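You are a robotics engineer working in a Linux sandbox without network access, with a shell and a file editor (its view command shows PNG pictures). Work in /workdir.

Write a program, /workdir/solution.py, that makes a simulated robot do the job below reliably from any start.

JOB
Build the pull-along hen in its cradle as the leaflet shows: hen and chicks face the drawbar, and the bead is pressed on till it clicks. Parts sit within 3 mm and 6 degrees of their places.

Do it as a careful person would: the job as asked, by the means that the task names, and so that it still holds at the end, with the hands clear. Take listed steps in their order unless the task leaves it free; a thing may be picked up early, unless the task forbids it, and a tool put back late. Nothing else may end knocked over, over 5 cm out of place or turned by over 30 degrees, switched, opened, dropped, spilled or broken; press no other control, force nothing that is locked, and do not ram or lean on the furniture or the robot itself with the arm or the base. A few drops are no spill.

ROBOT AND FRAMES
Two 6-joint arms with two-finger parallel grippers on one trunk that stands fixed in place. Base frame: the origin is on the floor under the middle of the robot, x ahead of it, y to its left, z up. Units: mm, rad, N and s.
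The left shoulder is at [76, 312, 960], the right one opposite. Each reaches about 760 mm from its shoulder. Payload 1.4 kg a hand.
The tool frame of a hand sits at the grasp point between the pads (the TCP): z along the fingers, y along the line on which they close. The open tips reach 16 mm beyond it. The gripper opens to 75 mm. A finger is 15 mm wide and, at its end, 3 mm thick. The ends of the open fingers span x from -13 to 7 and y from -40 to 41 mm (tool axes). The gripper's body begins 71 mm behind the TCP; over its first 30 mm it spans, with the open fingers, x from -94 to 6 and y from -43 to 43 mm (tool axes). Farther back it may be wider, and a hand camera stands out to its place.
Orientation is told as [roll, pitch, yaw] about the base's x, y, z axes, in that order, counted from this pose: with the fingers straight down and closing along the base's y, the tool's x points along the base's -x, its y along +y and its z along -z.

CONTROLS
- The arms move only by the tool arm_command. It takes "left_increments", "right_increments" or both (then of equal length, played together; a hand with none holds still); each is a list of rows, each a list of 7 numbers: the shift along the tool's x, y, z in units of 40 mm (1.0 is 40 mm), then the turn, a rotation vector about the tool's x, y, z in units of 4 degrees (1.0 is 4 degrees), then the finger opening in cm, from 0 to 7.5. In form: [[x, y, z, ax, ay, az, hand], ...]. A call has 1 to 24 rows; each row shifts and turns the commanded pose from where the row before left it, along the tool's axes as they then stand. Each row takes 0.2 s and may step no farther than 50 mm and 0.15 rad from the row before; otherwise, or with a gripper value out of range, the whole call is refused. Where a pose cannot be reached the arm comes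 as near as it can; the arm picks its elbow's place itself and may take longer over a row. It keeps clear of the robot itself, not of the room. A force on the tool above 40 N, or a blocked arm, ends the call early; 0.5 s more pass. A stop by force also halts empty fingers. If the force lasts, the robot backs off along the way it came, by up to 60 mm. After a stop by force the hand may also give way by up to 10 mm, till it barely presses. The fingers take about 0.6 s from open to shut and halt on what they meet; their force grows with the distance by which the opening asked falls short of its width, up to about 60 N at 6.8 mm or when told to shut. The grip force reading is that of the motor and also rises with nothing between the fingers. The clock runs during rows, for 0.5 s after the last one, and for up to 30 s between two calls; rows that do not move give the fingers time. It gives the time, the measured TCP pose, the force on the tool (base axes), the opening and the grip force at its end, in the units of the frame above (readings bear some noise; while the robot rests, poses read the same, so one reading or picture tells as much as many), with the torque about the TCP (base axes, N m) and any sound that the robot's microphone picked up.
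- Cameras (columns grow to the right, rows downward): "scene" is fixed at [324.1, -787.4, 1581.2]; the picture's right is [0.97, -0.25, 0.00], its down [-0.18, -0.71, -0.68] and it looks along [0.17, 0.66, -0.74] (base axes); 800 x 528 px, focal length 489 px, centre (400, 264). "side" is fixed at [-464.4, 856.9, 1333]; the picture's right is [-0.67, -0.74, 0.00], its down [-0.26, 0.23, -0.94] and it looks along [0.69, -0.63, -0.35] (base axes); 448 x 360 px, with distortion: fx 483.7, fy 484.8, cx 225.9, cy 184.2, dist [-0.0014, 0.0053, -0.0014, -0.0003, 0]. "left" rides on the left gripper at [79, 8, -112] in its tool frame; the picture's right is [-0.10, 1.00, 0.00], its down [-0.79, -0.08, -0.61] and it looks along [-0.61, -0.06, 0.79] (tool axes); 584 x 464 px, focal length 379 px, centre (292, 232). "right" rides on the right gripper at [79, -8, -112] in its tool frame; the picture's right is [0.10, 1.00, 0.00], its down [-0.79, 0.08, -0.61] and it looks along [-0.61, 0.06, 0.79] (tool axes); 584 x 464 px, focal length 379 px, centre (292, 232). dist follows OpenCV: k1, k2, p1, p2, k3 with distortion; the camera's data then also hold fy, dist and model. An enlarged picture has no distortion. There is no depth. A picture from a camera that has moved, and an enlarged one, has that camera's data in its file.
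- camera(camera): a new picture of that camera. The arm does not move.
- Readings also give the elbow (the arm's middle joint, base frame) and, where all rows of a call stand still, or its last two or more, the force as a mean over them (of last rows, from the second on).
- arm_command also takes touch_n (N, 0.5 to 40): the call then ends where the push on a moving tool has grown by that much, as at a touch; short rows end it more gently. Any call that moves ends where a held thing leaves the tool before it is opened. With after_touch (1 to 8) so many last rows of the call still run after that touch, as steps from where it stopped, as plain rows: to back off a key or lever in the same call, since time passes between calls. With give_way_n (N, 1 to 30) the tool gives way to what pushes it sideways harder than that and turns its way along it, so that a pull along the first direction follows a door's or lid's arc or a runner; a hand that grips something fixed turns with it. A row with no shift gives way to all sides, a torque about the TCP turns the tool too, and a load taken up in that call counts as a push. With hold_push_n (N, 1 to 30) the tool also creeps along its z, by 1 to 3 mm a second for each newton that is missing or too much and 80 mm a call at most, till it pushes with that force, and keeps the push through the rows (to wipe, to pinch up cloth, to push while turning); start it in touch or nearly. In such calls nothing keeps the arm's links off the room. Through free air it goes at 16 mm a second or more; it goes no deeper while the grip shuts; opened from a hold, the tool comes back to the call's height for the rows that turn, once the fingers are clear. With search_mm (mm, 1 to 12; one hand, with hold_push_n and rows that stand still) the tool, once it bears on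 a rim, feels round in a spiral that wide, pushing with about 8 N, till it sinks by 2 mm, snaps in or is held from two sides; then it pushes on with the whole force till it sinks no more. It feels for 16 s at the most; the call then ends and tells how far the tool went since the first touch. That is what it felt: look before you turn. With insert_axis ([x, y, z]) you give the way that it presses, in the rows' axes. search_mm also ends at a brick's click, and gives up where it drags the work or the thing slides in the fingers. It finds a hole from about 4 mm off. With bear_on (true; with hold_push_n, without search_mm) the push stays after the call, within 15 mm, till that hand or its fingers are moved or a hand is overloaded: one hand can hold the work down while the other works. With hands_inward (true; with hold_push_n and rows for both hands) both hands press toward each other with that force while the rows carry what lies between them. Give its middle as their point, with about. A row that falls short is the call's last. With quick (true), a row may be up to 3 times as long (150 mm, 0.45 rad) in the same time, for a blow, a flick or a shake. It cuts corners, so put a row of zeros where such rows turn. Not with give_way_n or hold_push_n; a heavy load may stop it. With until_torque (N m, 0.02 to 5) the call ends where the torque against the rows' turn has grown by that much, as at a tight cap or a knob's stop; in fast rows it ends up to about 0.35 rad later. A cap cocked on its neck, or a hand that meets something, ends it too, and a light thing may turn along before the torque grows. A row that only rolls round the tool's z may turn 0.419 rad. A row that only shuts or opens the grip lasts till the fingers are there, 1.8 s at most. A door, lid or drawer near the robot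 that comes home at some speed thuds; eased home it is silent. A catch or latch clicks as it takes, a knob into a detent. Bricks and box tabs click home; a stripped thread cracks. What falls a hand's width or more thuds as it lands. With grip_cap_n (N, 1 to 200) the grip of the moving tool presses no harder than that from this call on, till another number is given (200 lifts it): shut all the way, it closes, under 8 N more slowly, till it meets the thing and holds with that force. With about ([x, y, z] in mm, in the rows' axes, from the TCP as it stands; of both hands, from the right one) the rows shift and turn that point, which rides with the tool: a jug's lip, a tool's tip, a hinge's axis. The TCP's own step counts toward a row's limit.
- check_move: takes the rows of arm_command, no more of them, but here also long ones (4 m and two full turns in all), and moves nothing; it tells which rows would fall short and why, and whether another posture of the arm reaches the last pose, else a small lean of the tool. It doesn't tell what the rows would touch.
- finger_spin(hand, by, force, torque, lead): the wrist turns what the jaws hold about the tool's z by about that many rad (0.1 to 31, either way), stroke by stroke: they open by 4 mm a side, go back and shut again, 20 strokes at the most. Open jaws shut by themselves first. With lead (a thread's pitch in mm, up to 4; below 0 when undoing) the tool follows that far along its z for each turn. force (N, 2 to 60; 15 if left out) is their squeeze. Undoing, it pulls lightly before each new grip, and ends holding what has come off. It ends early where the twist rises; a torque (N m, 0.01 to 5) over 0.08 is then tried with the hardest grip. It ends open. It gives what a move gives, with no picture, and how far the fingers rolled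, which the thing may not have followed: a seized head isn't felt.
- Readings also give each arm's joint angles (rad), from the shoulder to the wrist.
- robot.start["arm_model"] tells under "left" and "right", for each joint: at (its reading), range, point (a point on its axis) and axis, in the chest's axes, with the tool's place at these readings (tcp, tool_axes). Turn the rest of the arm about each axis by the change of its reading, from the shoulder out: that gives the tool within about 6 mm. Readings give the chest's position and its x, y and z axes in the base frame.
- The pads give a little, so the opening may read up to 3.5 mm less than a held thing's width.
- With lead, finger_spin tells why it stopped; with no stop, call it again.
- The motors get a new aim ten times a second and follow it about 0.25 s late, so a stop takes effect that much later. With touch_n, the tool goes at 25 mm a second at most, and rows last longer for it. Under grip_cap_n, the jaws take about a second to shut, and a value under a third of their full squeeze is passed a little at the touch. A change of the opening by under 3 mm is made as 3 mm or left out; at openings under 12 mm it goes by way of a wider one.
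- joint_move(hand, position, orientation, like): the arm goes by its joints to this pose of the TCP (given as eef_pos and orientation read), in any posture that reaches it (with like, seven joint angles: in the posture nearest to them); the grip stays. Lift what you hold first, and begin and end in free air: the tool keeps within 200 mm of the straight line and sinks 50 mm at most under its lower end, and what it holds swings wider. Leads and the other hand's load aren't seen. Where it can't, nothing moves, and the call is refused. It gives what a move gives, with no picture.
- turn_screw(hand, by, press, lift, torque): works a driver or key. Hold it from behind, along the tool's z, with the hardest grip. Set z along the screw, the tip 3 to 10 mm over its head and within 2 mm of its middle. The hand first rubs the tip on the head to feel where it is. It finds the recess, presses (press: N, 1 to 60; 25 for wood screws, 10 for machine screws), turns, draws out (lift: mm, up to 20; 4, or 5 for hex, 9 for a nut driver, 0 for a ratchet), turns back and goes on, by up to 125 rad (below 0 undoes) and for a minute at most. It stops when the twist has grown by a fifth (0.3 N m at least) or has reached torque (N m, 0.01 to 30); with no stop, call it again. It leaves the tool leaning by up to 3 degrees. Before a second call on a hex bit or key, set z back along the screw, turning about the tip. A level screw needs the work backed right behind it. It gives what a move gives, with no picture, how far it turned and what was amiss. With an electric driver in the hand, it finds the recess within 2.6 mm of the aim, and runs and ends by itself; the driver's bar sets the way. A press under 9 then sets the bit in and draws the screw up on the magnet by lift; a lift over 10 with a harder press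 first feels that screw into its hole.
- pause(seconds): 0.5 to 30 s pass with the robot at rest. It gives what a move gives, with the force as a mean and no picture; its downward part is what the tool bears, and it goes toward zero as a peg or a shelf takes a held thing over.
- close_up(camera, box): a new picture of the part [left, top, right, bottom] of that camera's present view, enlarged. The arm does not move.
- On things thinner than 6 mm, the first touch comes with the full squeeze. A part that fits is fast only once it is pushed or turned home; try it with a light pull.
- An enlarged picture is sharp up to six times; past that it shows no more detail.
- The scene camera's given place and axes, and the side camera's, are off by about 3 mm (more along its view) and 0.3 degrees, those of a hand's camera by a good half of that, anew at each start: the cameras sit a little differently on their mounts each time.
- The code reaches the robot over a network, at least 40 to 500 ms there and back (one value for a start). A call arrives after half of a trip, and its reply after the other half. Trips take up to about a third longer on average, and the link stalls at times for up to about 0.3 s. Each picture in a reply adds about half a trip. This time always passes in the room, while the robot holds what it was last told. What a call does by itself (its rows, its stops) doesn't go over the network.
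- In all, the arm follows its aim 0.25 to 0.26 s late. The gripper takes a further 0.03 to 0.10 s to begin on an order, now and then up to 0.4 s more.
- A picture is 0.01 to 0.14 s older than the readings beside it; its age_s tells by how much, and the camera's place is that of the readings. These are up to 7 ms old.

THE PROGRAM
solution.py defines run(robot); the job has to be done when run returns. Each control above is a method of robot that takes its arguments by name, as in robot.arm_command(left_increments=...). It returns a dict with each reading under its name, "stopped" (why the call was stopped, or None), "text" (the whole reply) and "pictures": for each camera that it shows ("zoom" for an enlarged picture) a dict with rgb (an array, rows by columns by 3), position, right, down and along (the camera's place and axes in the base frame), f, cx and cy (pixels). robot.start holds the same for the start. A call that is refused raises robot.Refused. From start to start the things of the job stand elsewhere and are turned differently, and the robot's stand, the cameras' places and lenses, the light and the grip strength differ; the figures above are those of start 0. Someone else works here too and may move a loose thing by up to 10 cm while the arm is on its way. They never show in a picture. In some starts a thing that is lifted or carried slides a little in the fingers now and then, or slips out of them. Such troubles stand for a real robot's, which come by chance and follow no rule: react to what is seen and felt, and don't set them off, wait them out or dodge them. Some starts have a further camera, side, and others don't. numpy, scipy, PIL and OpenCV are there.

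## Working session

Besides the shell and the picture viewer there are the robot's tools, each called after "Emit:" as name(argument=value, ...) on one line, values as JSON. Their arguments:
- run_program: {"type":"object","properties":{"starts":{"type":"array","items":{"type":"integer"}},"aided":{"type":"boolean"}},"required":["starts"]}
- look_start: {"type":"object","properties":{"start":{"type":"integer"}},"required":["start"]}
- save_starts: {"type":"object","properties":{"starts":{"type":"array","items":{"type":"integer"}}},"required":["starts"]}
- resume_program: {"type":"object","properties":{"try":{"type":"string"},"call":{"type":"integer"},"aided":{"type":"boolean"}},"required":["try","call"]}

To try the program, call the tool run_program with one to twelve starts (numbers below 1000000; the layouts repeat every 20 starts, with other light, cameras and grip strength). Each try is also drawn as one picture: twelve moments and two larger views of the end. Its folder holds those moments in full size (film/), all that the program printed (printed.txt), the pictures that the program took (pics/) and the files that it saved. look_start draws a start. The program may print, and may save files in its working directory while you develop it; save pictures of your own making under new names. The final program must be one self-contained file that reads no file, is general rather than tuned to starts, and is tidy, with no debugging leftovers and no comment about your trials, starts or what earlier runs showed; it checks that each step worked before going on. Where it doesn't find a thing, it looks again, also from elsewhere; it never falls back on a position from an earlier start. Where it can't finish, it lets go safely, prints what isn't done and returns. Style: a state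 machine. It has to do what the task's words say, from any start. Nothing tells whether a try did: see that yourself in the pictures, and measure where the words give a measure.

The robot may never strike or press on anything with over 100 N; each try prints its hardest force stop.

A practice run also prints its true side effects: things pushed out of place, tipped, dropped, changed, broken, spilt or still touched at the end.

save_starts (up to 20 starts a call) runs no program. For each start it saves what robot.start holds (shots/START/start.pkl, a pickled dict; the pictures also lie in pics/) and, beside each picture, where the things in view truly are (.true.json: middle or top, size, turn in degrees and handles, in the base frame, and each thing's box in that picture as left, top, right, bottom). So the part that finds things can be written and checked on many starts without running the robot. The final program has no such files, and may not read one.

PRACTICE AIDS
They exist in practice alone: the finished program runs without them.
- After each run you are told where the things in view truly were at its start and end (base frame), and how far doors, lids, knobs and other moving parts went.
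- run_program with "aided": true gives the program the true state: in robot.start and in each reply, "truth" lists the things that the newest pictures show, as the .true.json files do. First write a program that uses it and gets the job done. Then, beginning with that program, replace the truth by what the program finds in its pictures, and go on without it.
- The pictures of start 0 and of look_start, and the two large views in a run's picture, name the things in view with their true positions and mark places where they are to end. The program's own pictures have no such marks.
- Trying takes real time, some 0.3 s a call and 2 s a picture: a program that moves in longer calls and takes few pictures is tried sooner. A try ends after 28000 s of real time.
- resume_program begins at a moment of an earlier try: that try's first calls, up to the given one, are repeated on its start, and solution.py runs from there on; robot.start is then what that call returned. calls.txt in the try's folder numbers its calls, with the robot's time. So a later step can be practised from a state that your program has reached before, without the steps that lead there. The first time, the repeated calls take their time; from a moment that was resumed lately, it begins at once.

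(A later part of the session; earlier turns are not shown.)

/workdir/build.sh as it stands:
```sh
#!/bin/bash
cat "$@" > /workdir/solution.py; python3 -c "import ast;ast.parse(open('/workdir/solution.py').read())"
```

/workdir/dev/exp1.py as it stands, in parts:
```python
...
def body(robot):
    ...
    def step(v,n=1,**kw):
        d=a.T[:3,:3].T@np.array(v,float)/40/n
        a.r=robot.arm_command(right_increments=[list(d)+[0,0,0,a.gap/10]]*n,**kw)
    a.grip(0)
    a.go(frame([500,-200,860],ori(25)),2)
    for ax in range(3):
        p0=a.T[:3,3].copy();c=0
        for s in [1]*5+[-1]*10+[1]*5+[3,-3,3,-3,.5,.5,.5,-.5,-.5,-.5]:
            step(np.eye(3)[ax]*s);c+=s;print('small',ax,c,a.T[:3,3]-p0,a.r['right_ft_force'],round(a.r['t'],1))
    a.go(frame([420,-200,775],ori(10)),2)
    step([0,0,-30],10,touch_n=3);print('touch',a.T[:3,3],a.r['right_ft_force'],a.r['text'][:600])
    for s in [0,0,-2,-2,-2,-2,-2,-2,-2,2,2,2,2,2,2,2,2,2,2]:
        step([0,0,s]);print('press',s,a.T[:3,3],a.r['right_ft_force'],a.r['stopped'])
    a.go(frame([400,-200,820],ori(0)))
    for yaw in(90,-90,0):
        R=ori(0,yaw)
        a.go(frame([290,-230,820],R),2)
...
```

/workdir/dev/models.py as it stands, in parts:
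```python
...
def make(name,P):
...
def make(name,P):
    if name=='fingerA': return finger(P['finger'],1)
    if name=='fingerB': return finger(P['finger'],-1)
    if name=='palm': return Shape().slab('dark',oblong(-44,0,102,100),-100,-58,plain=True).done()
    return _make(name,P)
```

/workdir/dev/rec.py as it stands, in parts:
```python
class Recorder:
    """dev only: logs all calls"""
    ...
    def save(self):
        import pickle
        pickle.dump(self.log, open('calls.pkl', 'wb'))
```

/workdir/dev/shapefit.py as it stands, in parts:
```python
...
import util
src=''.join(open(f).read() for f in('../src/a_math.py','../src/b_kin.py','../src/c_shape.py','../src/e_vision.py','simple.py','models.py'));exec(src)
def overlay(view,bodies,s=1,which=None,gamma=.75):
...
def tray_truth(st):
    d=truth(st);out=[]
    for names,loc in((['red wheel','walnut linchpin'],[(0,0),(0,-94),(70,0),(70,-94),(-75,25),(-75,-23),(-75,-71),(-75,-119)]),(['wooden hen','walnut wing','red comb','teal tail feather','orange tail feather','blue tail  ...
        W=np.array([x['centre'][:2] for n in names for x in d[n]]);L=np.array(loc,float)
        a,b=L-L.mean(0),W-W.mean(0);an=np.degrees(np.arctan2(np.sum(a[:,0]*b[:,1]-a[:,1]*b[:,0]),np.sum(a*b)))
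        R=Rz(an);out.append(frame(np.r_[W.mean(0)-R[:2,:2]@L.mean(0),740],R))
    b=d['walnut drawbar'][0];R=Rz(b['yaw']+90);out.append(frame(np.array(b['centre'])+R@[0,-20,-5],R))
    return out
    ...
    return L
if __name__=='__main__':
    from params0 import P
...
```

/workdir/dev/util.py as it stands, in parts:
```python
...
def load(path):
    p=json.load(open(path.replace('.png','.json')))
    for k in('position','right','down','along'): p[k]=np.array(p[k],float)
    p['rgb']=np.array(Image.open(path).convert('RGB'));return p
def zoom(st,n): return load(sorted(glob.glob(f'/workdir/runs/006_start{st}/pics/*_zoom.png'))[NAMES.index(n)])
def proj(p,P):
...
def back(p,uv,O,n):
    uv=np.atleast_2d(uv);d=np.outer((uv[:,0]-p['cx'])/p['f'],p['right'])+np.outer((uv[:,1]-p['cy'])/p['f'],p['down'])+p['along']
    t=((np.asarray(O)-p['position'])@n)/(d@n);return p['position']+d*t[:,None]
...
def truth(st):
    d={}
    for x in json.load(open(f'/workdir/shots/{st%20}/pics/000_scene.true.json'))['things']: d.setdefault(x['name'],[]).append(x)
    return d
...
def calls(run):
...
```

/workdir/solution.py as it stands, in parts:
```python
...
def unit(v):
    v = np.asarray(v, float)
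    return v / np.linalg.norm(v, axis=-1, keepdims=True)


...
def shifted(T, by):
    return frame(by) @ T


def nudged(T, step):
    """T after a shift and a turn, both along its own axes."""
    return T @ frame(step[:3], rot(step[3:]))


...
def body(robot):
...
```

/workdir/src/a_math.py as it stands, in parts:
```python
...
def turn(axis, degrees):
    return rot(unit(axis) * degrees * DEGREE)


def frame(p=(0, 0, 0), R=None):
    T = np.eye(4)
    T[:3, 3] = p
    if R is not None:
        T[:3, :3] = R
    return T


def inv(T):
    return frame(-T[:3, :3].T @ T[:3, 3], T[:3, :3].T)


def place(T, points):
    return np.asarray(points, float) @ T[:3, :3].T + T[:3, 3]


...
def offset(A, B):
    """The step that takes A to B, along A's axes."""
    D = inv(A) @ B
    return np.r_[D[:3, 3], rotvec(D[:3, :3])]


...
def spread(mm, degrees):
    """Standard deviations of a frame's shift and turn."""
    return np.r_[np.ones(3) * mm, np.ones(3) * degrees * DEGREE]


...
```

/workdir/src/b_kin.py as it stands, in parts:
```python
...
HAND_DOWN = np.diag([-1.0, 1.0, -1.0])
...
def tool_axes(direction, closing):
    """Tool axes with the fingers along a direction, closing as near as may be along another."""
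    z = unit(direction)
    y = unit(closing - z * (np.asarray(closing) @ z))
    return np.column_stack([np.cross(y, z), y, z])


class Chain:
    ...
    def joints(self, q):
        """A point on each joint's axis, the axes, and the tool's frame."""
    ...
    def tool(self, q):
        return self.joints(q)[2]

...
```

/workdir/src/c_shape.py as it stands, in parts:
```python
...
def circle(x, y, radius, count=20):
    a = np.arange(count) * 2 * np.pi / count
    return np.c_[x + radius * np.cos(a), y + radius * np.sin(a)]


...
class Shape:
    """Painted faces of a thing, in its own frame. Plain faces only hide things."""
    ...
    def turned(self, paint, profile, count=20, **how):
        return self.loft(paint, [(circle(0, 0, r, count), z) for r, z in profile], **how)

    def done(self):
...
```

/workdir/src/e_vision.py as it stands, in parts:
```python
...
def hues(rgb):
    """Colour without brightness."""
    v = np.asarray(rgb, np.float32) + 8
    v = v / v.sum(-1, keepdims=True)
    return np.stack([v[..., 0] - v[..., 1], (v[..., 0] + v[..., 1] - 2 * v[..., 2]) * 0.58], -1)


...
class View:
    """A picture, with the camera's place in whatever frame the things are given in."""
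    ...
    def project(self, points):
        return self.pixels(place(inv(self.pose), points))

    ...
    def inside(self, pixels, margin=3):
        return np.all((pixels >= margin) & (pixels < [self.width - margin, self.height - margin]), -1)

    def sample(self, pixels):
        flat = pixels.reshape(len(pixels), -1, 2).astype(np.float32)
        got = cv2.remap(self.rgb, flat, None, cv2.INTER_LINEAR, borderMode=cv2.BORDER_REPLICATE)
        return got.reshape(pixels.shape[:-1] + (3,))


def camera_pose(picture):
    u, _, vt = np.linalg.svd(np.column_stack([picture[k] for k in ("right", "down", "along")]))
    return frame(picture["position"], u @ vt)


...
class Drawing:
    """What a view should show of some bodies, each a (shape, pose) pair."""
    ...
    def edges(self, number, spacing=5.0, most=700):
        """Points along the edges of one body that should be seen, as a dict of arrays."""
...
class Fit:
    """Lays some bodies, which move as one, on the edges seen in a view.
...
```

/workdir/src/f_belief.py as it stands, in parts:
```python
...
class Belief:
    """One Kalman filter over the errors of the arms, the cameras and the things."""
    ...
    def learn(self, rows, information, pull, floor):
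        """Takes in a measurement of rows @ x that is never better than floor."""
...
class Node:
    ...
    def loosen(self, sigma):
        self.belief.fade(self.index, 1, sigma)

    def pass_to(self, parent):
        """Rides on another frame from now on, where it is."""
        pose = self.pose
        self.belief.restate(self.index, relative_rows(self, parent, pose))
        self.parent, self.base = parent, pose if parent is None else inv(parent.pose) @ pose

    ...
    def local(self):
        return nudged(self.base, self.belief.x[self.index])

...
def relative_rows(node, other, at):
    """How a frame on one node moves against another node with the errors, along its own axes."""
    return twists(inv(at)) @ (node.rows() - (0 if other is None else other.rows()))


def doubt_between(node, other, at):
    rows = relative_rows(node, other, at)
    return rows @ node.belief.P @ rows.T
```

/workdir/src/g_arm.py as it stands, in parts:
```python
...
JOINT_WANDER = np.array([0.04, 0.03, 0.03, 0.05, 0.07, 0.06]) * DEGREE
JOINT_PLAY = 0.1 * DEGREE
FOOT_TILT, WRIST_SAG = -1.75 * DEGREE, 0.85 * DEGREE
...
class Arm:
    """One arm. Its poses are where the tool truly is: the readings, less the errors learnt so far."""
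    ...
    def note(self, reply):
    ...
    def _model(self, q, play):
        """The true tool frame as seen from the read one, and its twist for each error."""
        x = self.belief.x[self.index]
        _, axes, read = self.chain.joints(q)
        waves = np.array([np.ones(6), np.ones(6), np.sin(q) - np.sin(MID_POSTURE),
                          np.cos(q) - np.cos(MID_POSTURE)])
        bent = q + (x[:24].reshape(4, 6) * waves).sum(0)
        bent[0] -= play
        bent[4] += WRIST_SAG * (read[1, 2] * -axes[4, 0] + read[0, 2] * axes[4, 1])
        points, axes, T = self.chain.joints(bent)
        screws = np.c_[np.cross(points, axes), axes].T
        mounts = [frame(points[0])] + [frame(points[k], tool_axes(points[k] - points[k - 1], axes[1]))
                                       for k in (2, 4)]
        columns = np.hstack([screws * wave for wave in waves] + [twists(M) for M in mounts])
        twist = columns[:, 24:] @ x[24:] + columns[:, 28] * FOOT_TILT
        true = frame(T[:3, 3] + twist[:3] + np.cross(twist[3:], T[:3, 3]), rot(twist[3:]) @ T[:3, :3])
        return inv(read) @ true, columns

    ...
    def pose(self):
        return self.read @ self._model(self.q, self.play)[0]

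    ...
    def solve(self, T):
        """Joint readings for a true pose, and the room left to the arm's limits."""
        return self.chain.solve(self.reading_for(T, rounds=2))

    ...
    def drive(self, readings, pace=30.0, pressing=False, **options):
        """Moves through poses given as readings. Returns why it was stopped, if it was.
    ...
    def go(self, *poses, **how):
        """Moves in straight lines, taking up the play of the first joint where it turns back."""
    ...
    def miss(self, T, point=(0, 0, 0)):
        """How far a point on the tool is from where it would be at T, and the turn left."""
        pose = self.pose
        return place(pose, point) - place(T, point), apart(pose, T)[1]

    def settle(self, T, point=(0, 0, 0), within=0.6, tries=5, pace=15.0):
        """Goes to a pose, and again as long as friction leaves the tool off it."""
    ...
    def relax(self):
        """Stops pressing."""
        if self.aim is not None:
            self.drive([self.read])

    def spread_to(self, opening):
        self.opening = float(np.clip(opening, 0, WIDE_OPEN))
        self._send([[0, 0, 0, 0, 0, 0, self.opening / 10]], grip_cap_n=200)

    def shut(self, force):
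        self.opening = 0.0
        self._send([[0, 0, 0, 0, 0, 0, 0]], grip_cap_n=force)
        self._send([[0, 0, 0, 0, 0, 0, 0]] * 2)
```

```bash
cd /workdir && cat > src/h_cell.py <<'EOF'


# ---------------------------------------------------------------- the cell

TABLE = 740.0
PICTURE_FLOOR = spread(0.12, 0.05)


class Thing(Node):
    """A part or a fixture, with its shape."""

    def __init__(self, belief, kind, parent, base, sigma):
        super().__init__(belief, parent, base, sigma)
        self.kind, self.shape = kind, SHAPES[kind]
        self.known = True


class Camera(Node):
    def __init__(self, belief, name, picture, arm=None):
        if arm is None:
            super().__init__(belief, None, camera_pose(picture), spread([3, 3, 6], 0.3))
        else:
            super().__init__(belief, arm, inv(arm.read) @ camera_pose(picture), spread(2, 0.2))
        self.name, self.balance = name, None
        self.lens = View(picture)

    def view(self, picture):
        if self.balance is None:
            self.balance = white_balance(View(picture, self.pose))
        return View(picture, self.pose, (1, 1, 1) if self.balance is None else self.balance)


def white_balance(view):
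    """Gains that make the table grey, or None if too little of it is seen."""
    spots = np.array([(x, y, TABLE) for x in range(350, 760, 10) for y in range(-600, 450, 10)])
    pixels = view.project(spots)
    pixels = pixels[view.inside(pixels)]
    if len(pixels) < 200:
        return None
    colours = view.sample(pixels[:, None])[:, 0]
    colours = colours[(np.linalg.norm(hues(colours), axis=1) < 0.13)
                      & (colours.mean(1) > 0.6 * np.percentile(colours.mean(1), 80))]
    if len(colours) < 100:
        return None
    grey = np.median(colours, 0)
    return grey.mean() / grey * [1.03, 1.0, 0.97]


class Cell:
    """The robot, the things on the table, and what is known of them."""

    def __init__(self, robot):
        self.robot, self.belief = robot, Belief()
        self.arms = {side: Arm(robot, self.belief, side) for side in ("left", "right")}
        self.cameras = {name: Camera(self.belief, name, picture, self.arms.get(name))
                        for name, picture in robot.start["pictures"].items()}
        self.things = []

    def add(self, kind, parent, base, sigma):
        self.things.append(Thing(self.belief, kind, parent, base, sigma))
        return self.things[-1]

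    def riding_on(self, node):
        """A thing and all that it carries."""
        return [node] + [t for child in self.things if child.parent is node for t in self.riding_on(child)]

    def bodies(self):
        """Everything that can be seen, by its owner."""
        owned = [(thing, thing.shape, thing.pose) for thing in self.things if thing.known]
        for arm in self.arms.values():
            owned += [(arm, shape, pose) for shape, pose in arm_bodies(arm)]
        return [owner for owner, _, _ in owned], [(shape, pose) for _, shape, pose in owned]

    def snap(self, name, around=None):
        """A new picture; enlarged to the given points, if there are any."""
        camera = self.cameras[name]
        if around is None:
            return camera, camera.view(self.robot.camera(camera=name)["pictures"][name])
        lens = camera.lens
        size = np.array([lens.width, lens.height])
        pixels = lens.pixels(place(inv(camera.pose), around))
        half = size / 2 * np.clip(1.15 * (np.ptp(pixels, axis=0) / size).max(), 1 / 6, 1)
        middle = np.clip((pixels.min(0) + pixels.max(0)) / 2, half, size - half)
        box = [int(round(v)) for v in (*(middle - half), *(middle + half))]
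        return camera, camera.view(self.robot.close_up(camera=name, box=box)["pictures"]["zoom"])

    def fit(self, shot, node, group=None, slack=spread(0.3, 0.2)):
        """Looks for a node's things near where they should be."""
        camera, view = shot
        view.pose = camera.pose
        owners, bodies = self.bodies()
        group = [node] if group is None else group
        movers = [i for i, owner in enumerate(owners) if owner in group]
        pivot = node.pose
        return Fit(view, bodies, movers, pivot, 1.5 * doubt_between(node, camera, pivot) + np.diag(slack ** 2))

    def measure(self, shot, node, group=None, support=0.7, count=15):
        """Fits a node's things in a picture and learns from it. Tells whether they were seen."""
        fit = self.fit(shot, node, group)
        if fit.support < support or fit.count < count:
            return False
        rows = relative_rows(node, shot[0], fit.start)
        self.belief.learn(rows, fit.information, fit.pull, PICTURE_FLOOR)
        return True
EOF
cat > dev/devparts.py <<'EOF'

FING=np.array([[16,-4,6,0,2.5],[6,-12,6.5,.3,4],[-5,-21,7,.7,6],[-15,-29,7,1,9],[-25,-39,7,1.5,13],[-35,-52,7.5,2,17.5],[-45,-70,8,2.5,22],[-52,-92,8,3,24],[-66,-92,8,3,24]],float)
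P.setdefault('finger',FING)
SHAPES={n:make(n,P) for n in('chassis','cradle','tray1','tray2','bar','bead','wheel','pin','hen','teal','orange','blue','comb','wing','chick','fingerA','fingerB','palm')}
def _limb(r,l): return Shape().turned('dark',[(r*.6,-r),(r,-r*.4),(r,l+r*.4),(r*.6,l+r)],8,plain=True).done()
LIMBS=[_limb(42,264),_limb(36,252),_limb(34,74)]
MOTOR=Shape().turned('dark',[(32,-200),(32,-100)],8,at=frame([-44,0,0]),plain=True).done()
def arm_bodies(arm):
    T=arm.pose;pts,ax,R=arm.chain.joints(arm.q);E=T@inv(R)
    out=[(SHAPES['fingerA'],T@frame([0,arm.gap/2,0])),(SHAPES['fingerB'],T@frame([0,-arm.gap/2,0])),(SHAPES['palm'],T),(MOTOR,T)]
    return out+[(s,frame(pts[k+1],tool_axes(pts[k+2]-pts[k+1],ax[1]))) for k,s in enumerate(LIMBS)]
EOF
cat > dev/devhooks.py <<'EOF'

import sys,pickle,time,os
np.set_printoptions(precision=2,suppress=True,linewidth=220)
def overlay(view,bodies,s=1,which=None,gamma=.75):
    D=Drawing(view,bodies);im=cv2.resize((255*(np.clip(view.rgb,0,255)/255)**gamma).astype(np.uint8),None,fx=s,fy=s,interpolation=cv2.INTER_CUBIC)
    for i in(which if which is not None else range(len(bodies))):
        e=D.edges(i,4,3000)
        for p,o in zip(e['pixel'],e['outline']): cv2.circle(im,tuple(np.round(((p+.5)*s-.5)*16).astype(int)),9,(255,0,255) if o else (0,255,255),-1,cv2.LINE_AA,4)
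    return im
def six(v): return np.r_[v[:3],np.degrees(v[3:])]
DEV=dict(n=0,shots=[],save=True,tag='')
def nameof(n): return getattr(n,'kind',None) or getattr(n,'side',None) or getattr(n,'name','?')
_snap=Cell.snap
def _flush(cell):
    if DEV.get('last') and DEV['save']:
        (cam,view),n,tag,st=DEV.pop('last');view.pose=cam.pose if st==[a.read.tobytes() for a in cell.arms.values()] else view.pose
        owners,bodies=cell.bodies()
        DEV['shots'].append(dict(n=n,cam=cam.name,pose=view.pose,balance=cam.balance,tag=tag,bodies=[(nameof(o),next((k for k,v in SHAPES.items() if v is s),None),T) for o,(s,T) in zip(owners,bodies)],
            arms={h:dict(pose=a.pose,read=a.read,gap=a.gap) for h,a in cell.arms.items()}))
def snap(self,name,around=None):
    _flush(self);shot=_snap(self,name,around);DEV['n']+=1;DEV['cell']=self
    DEV['last']=(shot,DEV['n'],DEV['tag'],[a.read.tobytes() for a in self.arms.values()]);return shot
Cell.snap=snap
_send=Arm._send
def send(self,rows,**kw):
    if 'cell' in DEV: _flush(DEV['cell'])
    r=_send(self,rows,**kw)
    if r: print('    STOP',self.side,r[:110])
    return r
Arm._send=send
_fit=Cell.fit
def fit(self,shot,node,*a,**k):
    t=time.process_time();f=_fit(self,shot,node,*a,**k)
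    print(f"    #{DEV['n']} {shot[0].name} {nameof(node)} exp {f.expected} cnt {f.count} sup {f.support:.2f} d",six(offset(f.start,f.pose)),'sd',six(np.sqrt(np.diag(np.linalg.inv(f.information+f.prior))))[:3],f'{time.process_time()-t:.1f}s');return f
Cell.fit=fit
def devrun(body):
    def run(robot):
        out=sys.stdout;sys.stdout=open('log.txt','w',buffering=1);robot=Recorder(robot)
        try: body(robot)
        except BaseException:
            import traceback;traceback.print_exc(file=sys.stdout);print(traceback.format_exc()[-600:],file=out)
        finally:
            if 'cell' in DEV: _flush(DEV['cell'])
            robot.save();pickle.dump(DEV['shots'],open('shots.pkl','wb'));sys.stdout=out
    return run
def truth_frames(robot):
    d={}
    tr=robot.start['truth'];tr=tr['things'] if isinstance(tr,dict) else tr
    for x in tr: d.setdefault(x['name'],[]).append(x)
    return d
def layout(P):
    L=[]
    for x,y in[(0,0),(0,-94),(70,0),(70,-94)]: L.append(('wheel',1,frame([x,y,33+P['layw'][0]])))
    for y in(25,-23,-71,-119): L.append(('pin',1,frame([-75,y,6])))
    for n,(x,y) in zip(['hen','teal','orange','blue','comb','wing','wing','chick','chick','chick'],P['lay2']):
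        L.append((n,2,frame([x,y,P['tray2'][4]+(2+P['layw'][1] if n=='wing' else 0)],turn(X,3) if n=='blue' else None)))
    return L
def populate(cell,G,bead=None):
    flat=lambda mm,deg: spread([mm,mm,.3],[.02,.02,deg])
    cell.chassis=cell.add('chassis',None,frame([550.2,-100.1,796.7]),flat(.5,.2));cell.add('cradle',cell.chassis,frame(),spread(.01,.01))
    cell.trays={1:cell.add('tray1',None,G[0],flat(.7,.4)),2:cell.add('tray2',None,G[1],flat(.7,.4))};cell.parts={}
    for n,g,T in layout(P): cell.parts.setdefault(n,[]).append(cell.add(n,cell.trays[g],T,spread(.5,1.5)))
    cell.parts['bar']=[cell.add('bar',None,G[2],flat(1,1))]
    if bead is not None: cell.parts['bead']=[cell.add('bead',None,frame([*bead,740]),flat(5,.01))]
def ori(pitch=0,yaw=0,lean=0):
    return turn(Z,yaw)@turn(Y,-pitch)@turn(X,lean)@HAND_DOWN
def jgo(a,goal,**kw):
    q1,room=a.solve(goal)
    if room<0: print('   OUT OF REACH',room)
    n=int(np.ceil(max(np.abs(q1-a.q).max()/.1,1)))
    a.drive([a.chain.tool(a.q+(q1-a.q)*k/n) for k in range(1,n+1)],pace=40)
EOF
cat > dev/mk.py <<'EOF'
"python3 dev/mk.py exp.py : builds a dev solution.py"
import sys,pickle,os,numpy as np
os.chdir('/workdir')
def text(extra=(),mid=()):
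    P=pickle.load(open('/workdir/dev/params.pkl','rb'));R=lambda f:open('/workdir/'+f).read()
    ps='\nP={'+','.join(f'{k!r}:np.array({np.round(v,3).tolist()})' for k,v in P.items())+'}\n'
    m=R('dev/models.py').replace('FING=','FING0=')
    return ''.join(map(R,['src/a_math.py','src/b_kin.py','src/c_shape.py']))+ps+m+''.join(map(R,['dev/devparts.py','src/e_vision.py','src/f_belief.py','src/g_arm.py','src/h_cell.py',*mid,'dev/rec.py','dev/devhooks.py',*extra]))
if __name__=='__main__':
    sys.path.insert(0,'dev');os.chdir('dev');import shapefit;os.chdir('..')
    G={st:[g.round(5).tolist() for g in shapefit.tray_truth(st)] for st in range(20)}
    key={tuple(shapefit.truth(st)['walnut drawbar'][0]['centre'][:2]):G[st] for st in range(20)}
    t=text(sys.argv[1:])+'\nTRAYS='+repr(key)+'\n';compile(t,'solution.py','exec');open('solution.py','w').write(t)
EOF
cat > dev/replay_cal.py <<'EOF'
import mk,os;exec(mk.text());os.chdir('dev')
from util import load,calls
import shapefit
DEV['save']=False
means=[]
for st in(2,7):
    C=calls(f'009_start{st}');start=pickle.load(open(f'../shots/{st}/start.pkl','rb'))
    class R: pass
    r=R();r.start=start;cell=Cell(r);populate(cell,shapefit.tray_truth(st));k=0;err=[]
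    out=sys.stdout
    for c in C[1:]:
        if c['name']=='arm_command':
            for a in cell.arms.values(): a.note(c['r'])
        if c['name']=='camera' and c['tag']=='chassis':
            k+=1
            if k%61>16 and k%4: continue
            cam=cell.cameras[c['kw']['camera']];shot=(cam,cam.view(load(c['file'])));a=cell.arms[cam.name];T0=a.pose
            sys.stdout=open('/dev/null','w')
            ok=[cell.measure(shot,n,cell.riding_on(n),count=40) for n in(cell.chassis,*cell.trays.values())]
            sys.stdout=out;print(k,cam.name,ok,six(offset(T0,a.pose)))
    for a in cell.arms.values(): print(np.degrees(cell.belief.x[a.index[6:24]]),six(cell.belief.x[a.index[24:30]]),six(cell.belief.x[cell.cameras[a.side].index]))
EOF
cd dev && time python3 replay_cal.py | sed 's/  */ /g' | awk 'NR<14 || NR%3==0 || /^\[/'
```

```text
1 left [False, True, False] [ 4.66 -7.16 9.53 0.73 1.66 -2.53]
2 left [False, True, False] [ 0.29 -0.17 0.74 -0.08 0.16 0.02]
3 left [False, True, False] [ 0.13 0.06 0.18 -0.06 0.06 -0.16]
4 left [True, False, False] [ 0.09 -1.07 0.12 0.06 0.03 -0.15]
5 left [True, False, False] [ 0.98 -0.44 1.57 0.05 0.23 -0.09]
6 left [True, False, False] [ 0.57 0.6 -0.29 -0.02 -0.02 -0.05]
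7 left [True, False, False] [ 0.07 -0.45 0.02 0.09 0.07 0.03]
8 left [True, False, False] [ 0.27 0.52 -0.09 -0.06 -0.01 -0.04]
9 left [True, False, False] [ 0.02 -0.08 -0.06 0.02 -0.01 0. ]
10 left [True, False, False] [ 0.1 -0.59 0.05 0.08 0.06 0.05]
11 left [True, False, False] [-0.21 -0.31 -0.09 0.06 -0.03 0.04]
12 left [True, False, False] [-0.06 0.52 -0.43 -0.09 -0.05 -0.03]
13 left [True, False, False] [-0.02 0.04 -0.06 -0.01 -0. -0.01]
15 left [True, False, False] [ 0.34 -0.18 0.14 0.02 0.05 0.05]
24 left [True, True, False] [ 1.69 0.81 -0.33 -0.01 0.2 -0.11]
36 left [True, True, False] [ 0.34 -0.64 0.02 0.07 0.01 0.07]
48 left [True, False, False] [ 0.3 0.62 0.32 -0.08 0.03 0.2 ]
60 left [True, False, False] [ 0.36 0.88 -0.47 -0.15 0.02 -0.06]
63 right [True, True, False] [ 1.23 -0.97 2.59 0.07 0.21 0.26]
66 right [True, True, False] [-0.08 1.97 0.71 -0.11 -0.08 -0.21]
69 right [True, True, False] [ 0.59 -0.09 0.67 0.01 0.12 0.04]
72 right [True, True, False] [ 0.14 -0.5 0.03 0.05 0.03 0.06]
75 right [True, True, False] [ 0.05 -0.05 -0.02 0. 0.01 0.01]
80 right [True, True, False] [-3.19 1.74 1.24 0.12 -0.23 0.23]
92 right [True, True, False] [ 0.15 0.38 0.08 -0.03 0.07 -0.08]
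104 right [True, False, True] [-1.05 0.71 0.73 0.07 -0.07 -0.05]
116 right [True, False, False] [ 0.5 -0.74 -0.07 0.14 0.12 0.05]
[ 0.15 1.22 0.32 0.19 0.34 3.25 -0.15 0.19 0.05 -0.11 0.28 -0. -0.16 -0.18 -0.19 0.15 -0.11 -0.16] [ 0.75 1.47 -1.55 0.11 0.06 -0.01] [0.43 1.01 0.34 0.23 0.05 0.02]
[-0.55 0.83 0.85 -2.69 -2.43 4.1 0.12 0.09 -0.1 -0.18 0.25 0.06 -0.02 -0.13 0.13 0.11 -0.09 -0.08] [-8.42 -8.36 0.23 -0.29 0.07 -0.05] [-0.86 1.46 -0.75 0.18 0.04 0.12]
2 left [False, True, False] [ 0.41 -2.78 -0.14 0.15 -0.03 0.08]
5 left [True, False, False] [ 0.31 0.05 0.49 0. 0.08 -0.01]
8 left [True, False, False] [ 0.35 0.39 -0.13 -0.04 -0.02 -0.08]
11 left [True, False, False] [ 0.14 -0.26 0.1 0.04 0.04 0.02]
14 left [True, False, False] [-0.02 -0.1 -0.07 0.01 0. 0.02]
20 left [True, False, False] [ 0.58 -0.18 0.63 0.1 0.07 -0.01]
32 left [True, True, False] [ 0.22 -0.48 0.13 0. -0.01 0.05]
44 left [True, True, True] [ 0.72 -0.93 -0.17 0.12 0.12 0.07]
56 left [True, False, True] [ 0.35 0.42 0.43 -0.15 0.04 -0.02]
62 right [True, False, False] [ 4.58 5.64 8.17 -1.18 -0.18 1.01]
65 right [True, True, False] [ 0.11 -1.06 0.3 0.02 0.01 -0.02]
68 right [True, True, False] [-0.2 -0.27 -0.03 -0.02 -0.03 0.09]
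71 right [True, True, False] [-0.43 -0.3 -0.73 -0. -0.11 0.06]
74 right [True, True, False] [-0.13 -0.08 -0.1 0.01 -0.03 -0. ]
77 right [True, True, False] [ 0.01 -0.31 0.08 0.09 -0. -0.07]
88 right [True, False, True] [ 0.18 0.08 -0.12 -0.09 -0. 0.11]
100 right [True, True, False] [-0.02 -0.12 0.3 0.05 -0.01 0.02]
112 right [True, False, True] [ 0.09 -0.36 -0.16 0.05 -0. 0.07]
122 right [True, True, False] [-0.32 0.18 -0.32 -0.09 -0.06 0.13]
[ 0.25 1.05 0.43 -0.11 1.05 -0. 0.08 0.13 -0.02 -0.12 0.2 -0.02 0.01 -0.18 -0.09 0.2 -0.11 -0.1 ] [-1.03 -1.33 -2.29 0.13 -0.03 -0.02] [ 2.22 1.35 3.76 -0.01 0.1 0.03]
[-0.27 1.12 0.37 -0.93 -1.34 1.02 0.07 0.27 -0.01 -0.11 0.13 0.02 -0.08 -0.23 -0.14 0.11 -0.06 0.03] [-4.38 -3.32 -1.28 -0.05 -0.02 -0.02] [ 0.31 0.59 -1.12 0.04 -0.14 -0.08]
real	0m20.259s
user	0m19.743s
sys	0m0.277s
```

```bash
cd /workdir && python3 - <<'EOF'
s=open('src/g_arm.py').read()
s=s.replace('JOINT_PLAY = 0.1 * DEGREE','JOINT_SAG = np.array([0.0, 1.05, 0.5, -0.5, 0.0, 0.0]) * DEGREE\nJOINT_PLAY = 0.125 * DEGREE').replace('bent = q + (x','bent = q + JOINT_SAG + (x')
open('src/g_arm.py','w').write(s)
EOF
cat > dev/exp3.py <<'EOF'

def setup(robot,bead=None):
    cell=Cell(robot);key=tuple(truth_frames(robot)['walnut drawbar'][0]['centre'][:2])
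    populate(cell,[np.array(g) for g in TRAYS[key]],bead);return cell
def seeall(cell,cam,around=None):
    shot=cell.snap(cam,around)
    for n in(cell.chassis,*cell.trays.values()): cell.measure(shot,n,cell.riding_on(n),count=40)
    return shot
def aim(p,d,pitch,yaw):
    R=ori(pitch,yaw);return frame(np.array(p)-R@unit([-.61,0,.79])*d-R@[79,0,-112],R)
def calibrate(cell):
    for h,aims in(('left',[((550,-20,790),300,15,-35),((580,220,770),280,10,0),((580,220,770),240,25,-60)]),('right',[((550,-120,790),300,15,25),((540,-470,780),310,10,0),((540,-470,780),290,20,50)])):
        a=cell.arms[h];home=a.pose
        for x in aims: jgo(a,aim(*x));seeall(cell,h)
        jgo(a,home)
def take(cell,a,t,G,opening,force=30,lift=30):
    T=t.pose@G;a.spread_to(opening)
    jgo(a,shifted(nudged(T,[0,0,-45,0,0,0]),[-15,0,70]));a.go(nudged(T,[0,0,-35,0,0,0]))
    shot=seeall(cell,a.side);cell.measure(shot,t)
    T=t.pose@G;print('room',a.solve(T)[1]);a.go(nudged(T,[0,0,-6,0,0,0]),pace=15);a.settle(T);print('at grasp',a.miss(T))
    shot=seeall(cell,a.side);cell.measure(shot,t);print('after look',a.miss(t.pose@G))
    T0=a.pose;home=(t.parent,t.local);a.shut(force);print('gap',a.gap,'moved',six(offset(T0,a.pose)),a.robot.log[-1][2][a.side+'_grip_force'])
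    t.pass_to(a);t.loosen(spread(1,3));T0=a.pose;a.go(shifted(T0,[0,0,lift]),pace=8);print('lifted',a.gap,a.pose[:3,3]-T0[:3,3])
    shot=seeall(cell,a.side);cell.measure(shot,t,support=.5);print('in hand',six(offset(inv(G),t.local)))
    return home
def corners(t,m=8):
    p=t.shape.points;lo,hi=p.min(0)-m,p.max(0)+m
    return place(t.pose,[(x,y,z) for x in(lo[0],hi[0]) for y in(lo[1],hi[1]) for z in(lo[2],hi[2])])
def show(cell,a,t):
    DEV['tag']=a.robot.tag='show '+t.kind
    cell.snap(a.side,corners(t));cell.snap('scene',corners(t));DEV['tag']=a.robot.tag=''
def insert(cell,a,t,parent,local,out,depth,extra=2):
    out=np.array(out,float)
    goal=lambda d: shifted(parent.pose@local,out*d)@inv(t.local)
    a.go(goal(depth+6),pace=15);a.settle(goal(depth+3),t.local[:3,3])
    shot=seeall(cell,a.side);cell.measure(shot,t,support=.5);print('pre',a.miss(goal(depth+3),t.local[:3,3]))
    a.settle(goal(depth+3),t.local[:3,3],within=.5);print('settled',a.miss(goal(depth+3),t.local[:3,3]))
    for d in list(np.arange(depth-4,0,-6))+[-extra]:
        a.go(goal(d),pace=2,pressing=True);r=a.robot.log[-1][2]
        print('  in',d,'miss',*a.miss(goal(d),t.local[:3,3]),r[a.side+'_ft_force'],a.gap)
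        if a.miss(goal(d),t.local[:3,3])[0]@out>5.5: break
    a.relax();shot=seeall(cell,a.side);t.loosen(spread(1,3));cell.measure(shot,t,support=.5);print('seat err',six(offset(parent.pose@local,t.pose)))
def release(cell,a,t,parent,local):
    a.spread_to(a.gap+9);t.pass_to(parent);t.loosen(spread(1.5,3));a.go(nudged(a.pose,[0,0,-35,0,0,0]),pace=10)
    shot=seeall(cell,a.side);cell.measure(shot,t,support=.5);print('RESULT',t.kind,six(offset(local,t.local)))
    a.go(shifted(a.pose,[-20,0,70]))
def edge(y,z,pitch,zo=8,lean=0,yaw=0): return nudged(frame([0,y,z],ori(pitch,yaw,lean)),[0,0,-zo,0,0,0])
def body(robot):
    cell=setup(robot,(385,160));L,R=cell.arms['left'],cell.arms['right'];p=cell.parts;homes=[L.pose,R.pose]
    calibrate(cell)
    # fingers
    for a,sg in((L,1),(R,-1)):
        jgo(a,aim((400,sg*100,740),330,-15,-sg*30));DEV['tag']=robot.tag='fingers'
        for g in(75,45,20): a.spread_to(g);cell.snap(a.side);cell.snap(a.side,place(a.pose,[(0,g/2+15,20),(0,-g/2-15,20),(0,0,-25)]))
        for roll in(0,45,90,-60):
            jgo(a,frame([480,sg*100,930],ori(70,-sg*25)@turn(Z,roll)));cell.snap('scene',place(a.pose,[(20,40,20),(20,-40,20),(-100,50,-110),(-100,-50,-110)]))
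        jgo(a,homes[sg<0])
    DEV['tag']=robot.tag=''
    for name,G,op in(('chick',edge(-1,18,35),55),('comb',edge(0,11,30),52),('wing',edge(0,7,35),72),('teal',edge(-2.5,42,40),35),('hen',edge(44,106,45),70)):
        t=p[name][0];print('=====',name);home=take(cell,R,t,G,op);show(cell,R,t)
        insert(cell,R,t,*home,Z,15);release(cell,R,t,*home)
    jgo(R,homes[1])
    t=p['wheel'][1];print('===== wheel');take(cell,L,t,edge(0,0,30),72);show(cell,L,t)
    seat=frame([-42,107.9,-11]);L.go(shifted(L.pose,[-30,0,70]));jgo(L,shifted(cell.chassis.pose@seat,[-55,0,60])@inv(t.local))
    insert(cell,L,t,cell.chassis,seat,-X,43,0);release(cell,L,t,cell.chassis,seat)
    t=p['pin'][2];print('===== pin');take(cell,L,t,edge(0,27,25),28);show(cell,L,t)
    seat=frame([-63.5,107.9,-21.5],turn(Z,-30));L.go(shifted(L.pose,[-30,0,70]));jgo(L,shifted(cell.chassis.pose@seat,[0,0,60])@inv(t.local))
    insert(cell,L,t,cell.chassis,seat,Z,18.5);release(cell,L,t,cell.chassis,seat)
    cell.snap('scene',corners(t,40))
    # closeness
    L.spread_to(15);R.spread_to(15)
    TL=frame([400,30,900],tool_axes([0.3,-1,-.6],-X));TR=frame([400,-30,900],tool_axes([0.3,1,-.6],X))
    for a,T in((L,TL),(R,TR)):
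        if a.solve(T)[1]<0: T[:3,:2]*=-1
        jgo(a,shifted(T,[0,T[1,3]*2,0]));a.settle(T)
    for y in (-15,-10,-5,0,5):
        T=shifted(TR,[0,y+30,0]);R.go(T,pace=3);print(y,R.pose[:3,3],L.pose[:3,3],np.linalg.norm(place(R.pose,[0,0,16])-place(L.pose,[0,0,16])),R.said[R.said.find('chest axes'):][60:])
    cell.snap('scene',place(L.pose,[(60,60,60),(-60,-60,-60),(60,-60,0)]))
run=devrun(body)
EOF
python3 dev/mk.py dev/exp3.py; python3 - <<'EOF'
import sys;sys.path.insert(0,'/workdir/dev')
from util import *
p=load('/workdir/shots/7/pics/000_scene.png');rgb=p['rgb'].astype(int);m=(rgb[...,2]>rgb[...,0]+35)&(rgb[...,1]>rgb[...,0]+15)&(rgb[...,2]>rgb[...,1]+10)
n,l,s,c=cv2.connectedComponentsWithStats(m.astype(np.uint8))
for i in range(1,n): print(s[i,4],back(p,c[i],[0,0,752],np.array([0,0,1.])))
EOF
```

```text
10 [[ 552.73 -622.93  752.  ]]
13 [[ 558.36 -572.8   752.  ]]
67 [[400.62 200.69 752.  ]]
19 [[864.2  -12.28 752.  ]]
```

Emit:
run_program(starts=[7], aided=true)

```text
start 7: the program ran to its end; ended at 343 s after 326 calls; force stops 0; side effects: none; picture: runs/010_start7/film.png
truly, at the start (base frame, mm): red wheel middle [545.0, 254.0, 773.0], turned -86.0 degrees; walnut linchpin middle [469.0, 274.0, 763.0], turned -86.0 degrees; red wheel middle [552.0, 160.0, 773.0], turned -86.0 degrees; walnut linchpin middle [472.0, 226.0, 763.0], turned -86.0 degrees; red wheel middle [615.0, 258.0, 773.0], turned -86.0 degrees; walnut linchpin middle [475.0, 178.0, 763.0], turned -86.0 degrees; red wheel middle [621.0, 165.0, 773.0], turned -86.0 degrees; walnut linchpin middle [478.0, 130.0, 763.0], turned -86.0 degrees; walnut drawbar middle [386.0, 309.0, 745.0], turned -70.0 degrees; wooden hen middle [626.0, -484.0, 816.0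], turned -89.0 degrees; walnut wing middle [476.0, -482.0, 764.0], turned -89.0 degrees; walnut wing middle [477.0, -558.0, 764.0], turned -89.0 degrees; red comb middle [475.0, -416.0, 768.0], turned -89.0 degrees; teal tail feather middle [550.0, -410.0, 786.0], turned -89.0 degrees; orange tail feather middle [551.0, -483.0, 784.0], turned -89.0 degrees; blue tail feather middle [552.0, -557.0, 776.0], turned -89.0 degrees
truly, at the end (base frame, mm): red wheel middle [545.0, 254.0, 773.0], turned -86.0 degrees; walnut linchpin middle [469.0, 274.0, 763.0], turned -86.0 degrees; red wheel middle [505.0, 8.0, 782.0], turned -95.0 degrees; walnut linchpin middle [472.0, 226.0, 763.0], turned -86.0 degrees; red wheel middle [615.0, 258.0, 773.0], turned -86.0 degrees; walnut linchpin middle [480.0, 9.0, 747.0], turned -136.0 degrees; red wheel middle [621.0, 165.0, 773.0], turned -86.0 degrees; walnut linchpin middle [478.0, 130.0, 763.0], turned -86.0 degrees; walnut drawbar middle [386.0, 309.0, 745.0], turned -70.0 degrees; wooden hen middle [650.0, -483.0, 816.0], turned -89.0 degrees; walnut wing middle [500.0, -489.0, 764.0], turned -89.0 degrees; walnut wing middle [501.0, -558.0, 764.0], turned -89.0 degrees; red comb middle [499.0, -422.0, 774.0], turned -89.0 degrees; teal tail feather middle [574.0, -409.0, 786.0], turned -89.0 degrees; orange tail feather middle [575.0, -482.0, 784.0], turned -89.0 degrees; blue tail feather middle [576.0, -557.0, 776.0], turned -89.0 degrees
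```

```bash
cd /workdir && ls && ls src dev runs && wc -l src/* dev/*.py
```

```text
build.sh
dev
mont.py
pics
runs
shots
solution.py
src
start0
dev:
devhooks.py
devparts.py
e_vision_old.py
errfit.py
errfit2.py
exp1.py
exp2.py
exp3.py
hand007.pkl
hand009_2.pkl
hand009_7.pkl
handfit.py
k.py
kin0.py
mk.py
models.py
params.pkl
params0.py
rec.py
replay_cal.py
scenefit.pkl
shapefit.py
shapeopt.py
simple.py
util.py

runs:
002_start0
003_start2
004_start2
005_start2
006_start11
006_start13
006_start15
006_start2
006_start5
006_start7
007_start2
008_start2
009_start2
009_start7
010_start7

src:
a_math.py
b_kin.py
c_shape.py
e_vision.py
f_belief.py
g_arm.py
h_cell.py
    84 src/a_math.py
    70 src/b_kin.py
   105 src/c_shape.py
   320 src/e_vision.py
    84 src/f_belief.py
   142 src/g_arm.py
   104 src/h_cell.py
    71 dev/devhooks.py
    11 dev/devparts.py
   325 dev/e_vision_old.py
    34 dev/errfit.py
    51 dev/errfit2.py
    38 dev/exp1.py
    58 dev/exp2.py
    79 dev/exp3.py
    25 dev/handfit.py
   160 dev/k.py
    17 dev/kin0.py
    13 dev/mk.py
    68 dev/models.py
    27 dev/params0.py
    21 dev/rec.py
    21 dev/replay_cal.py
    34 dev/shapefit.py
    89 dev/shapeopt.py
    23 dev/simple.py
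    51 dev/util.py
  2125 total
```

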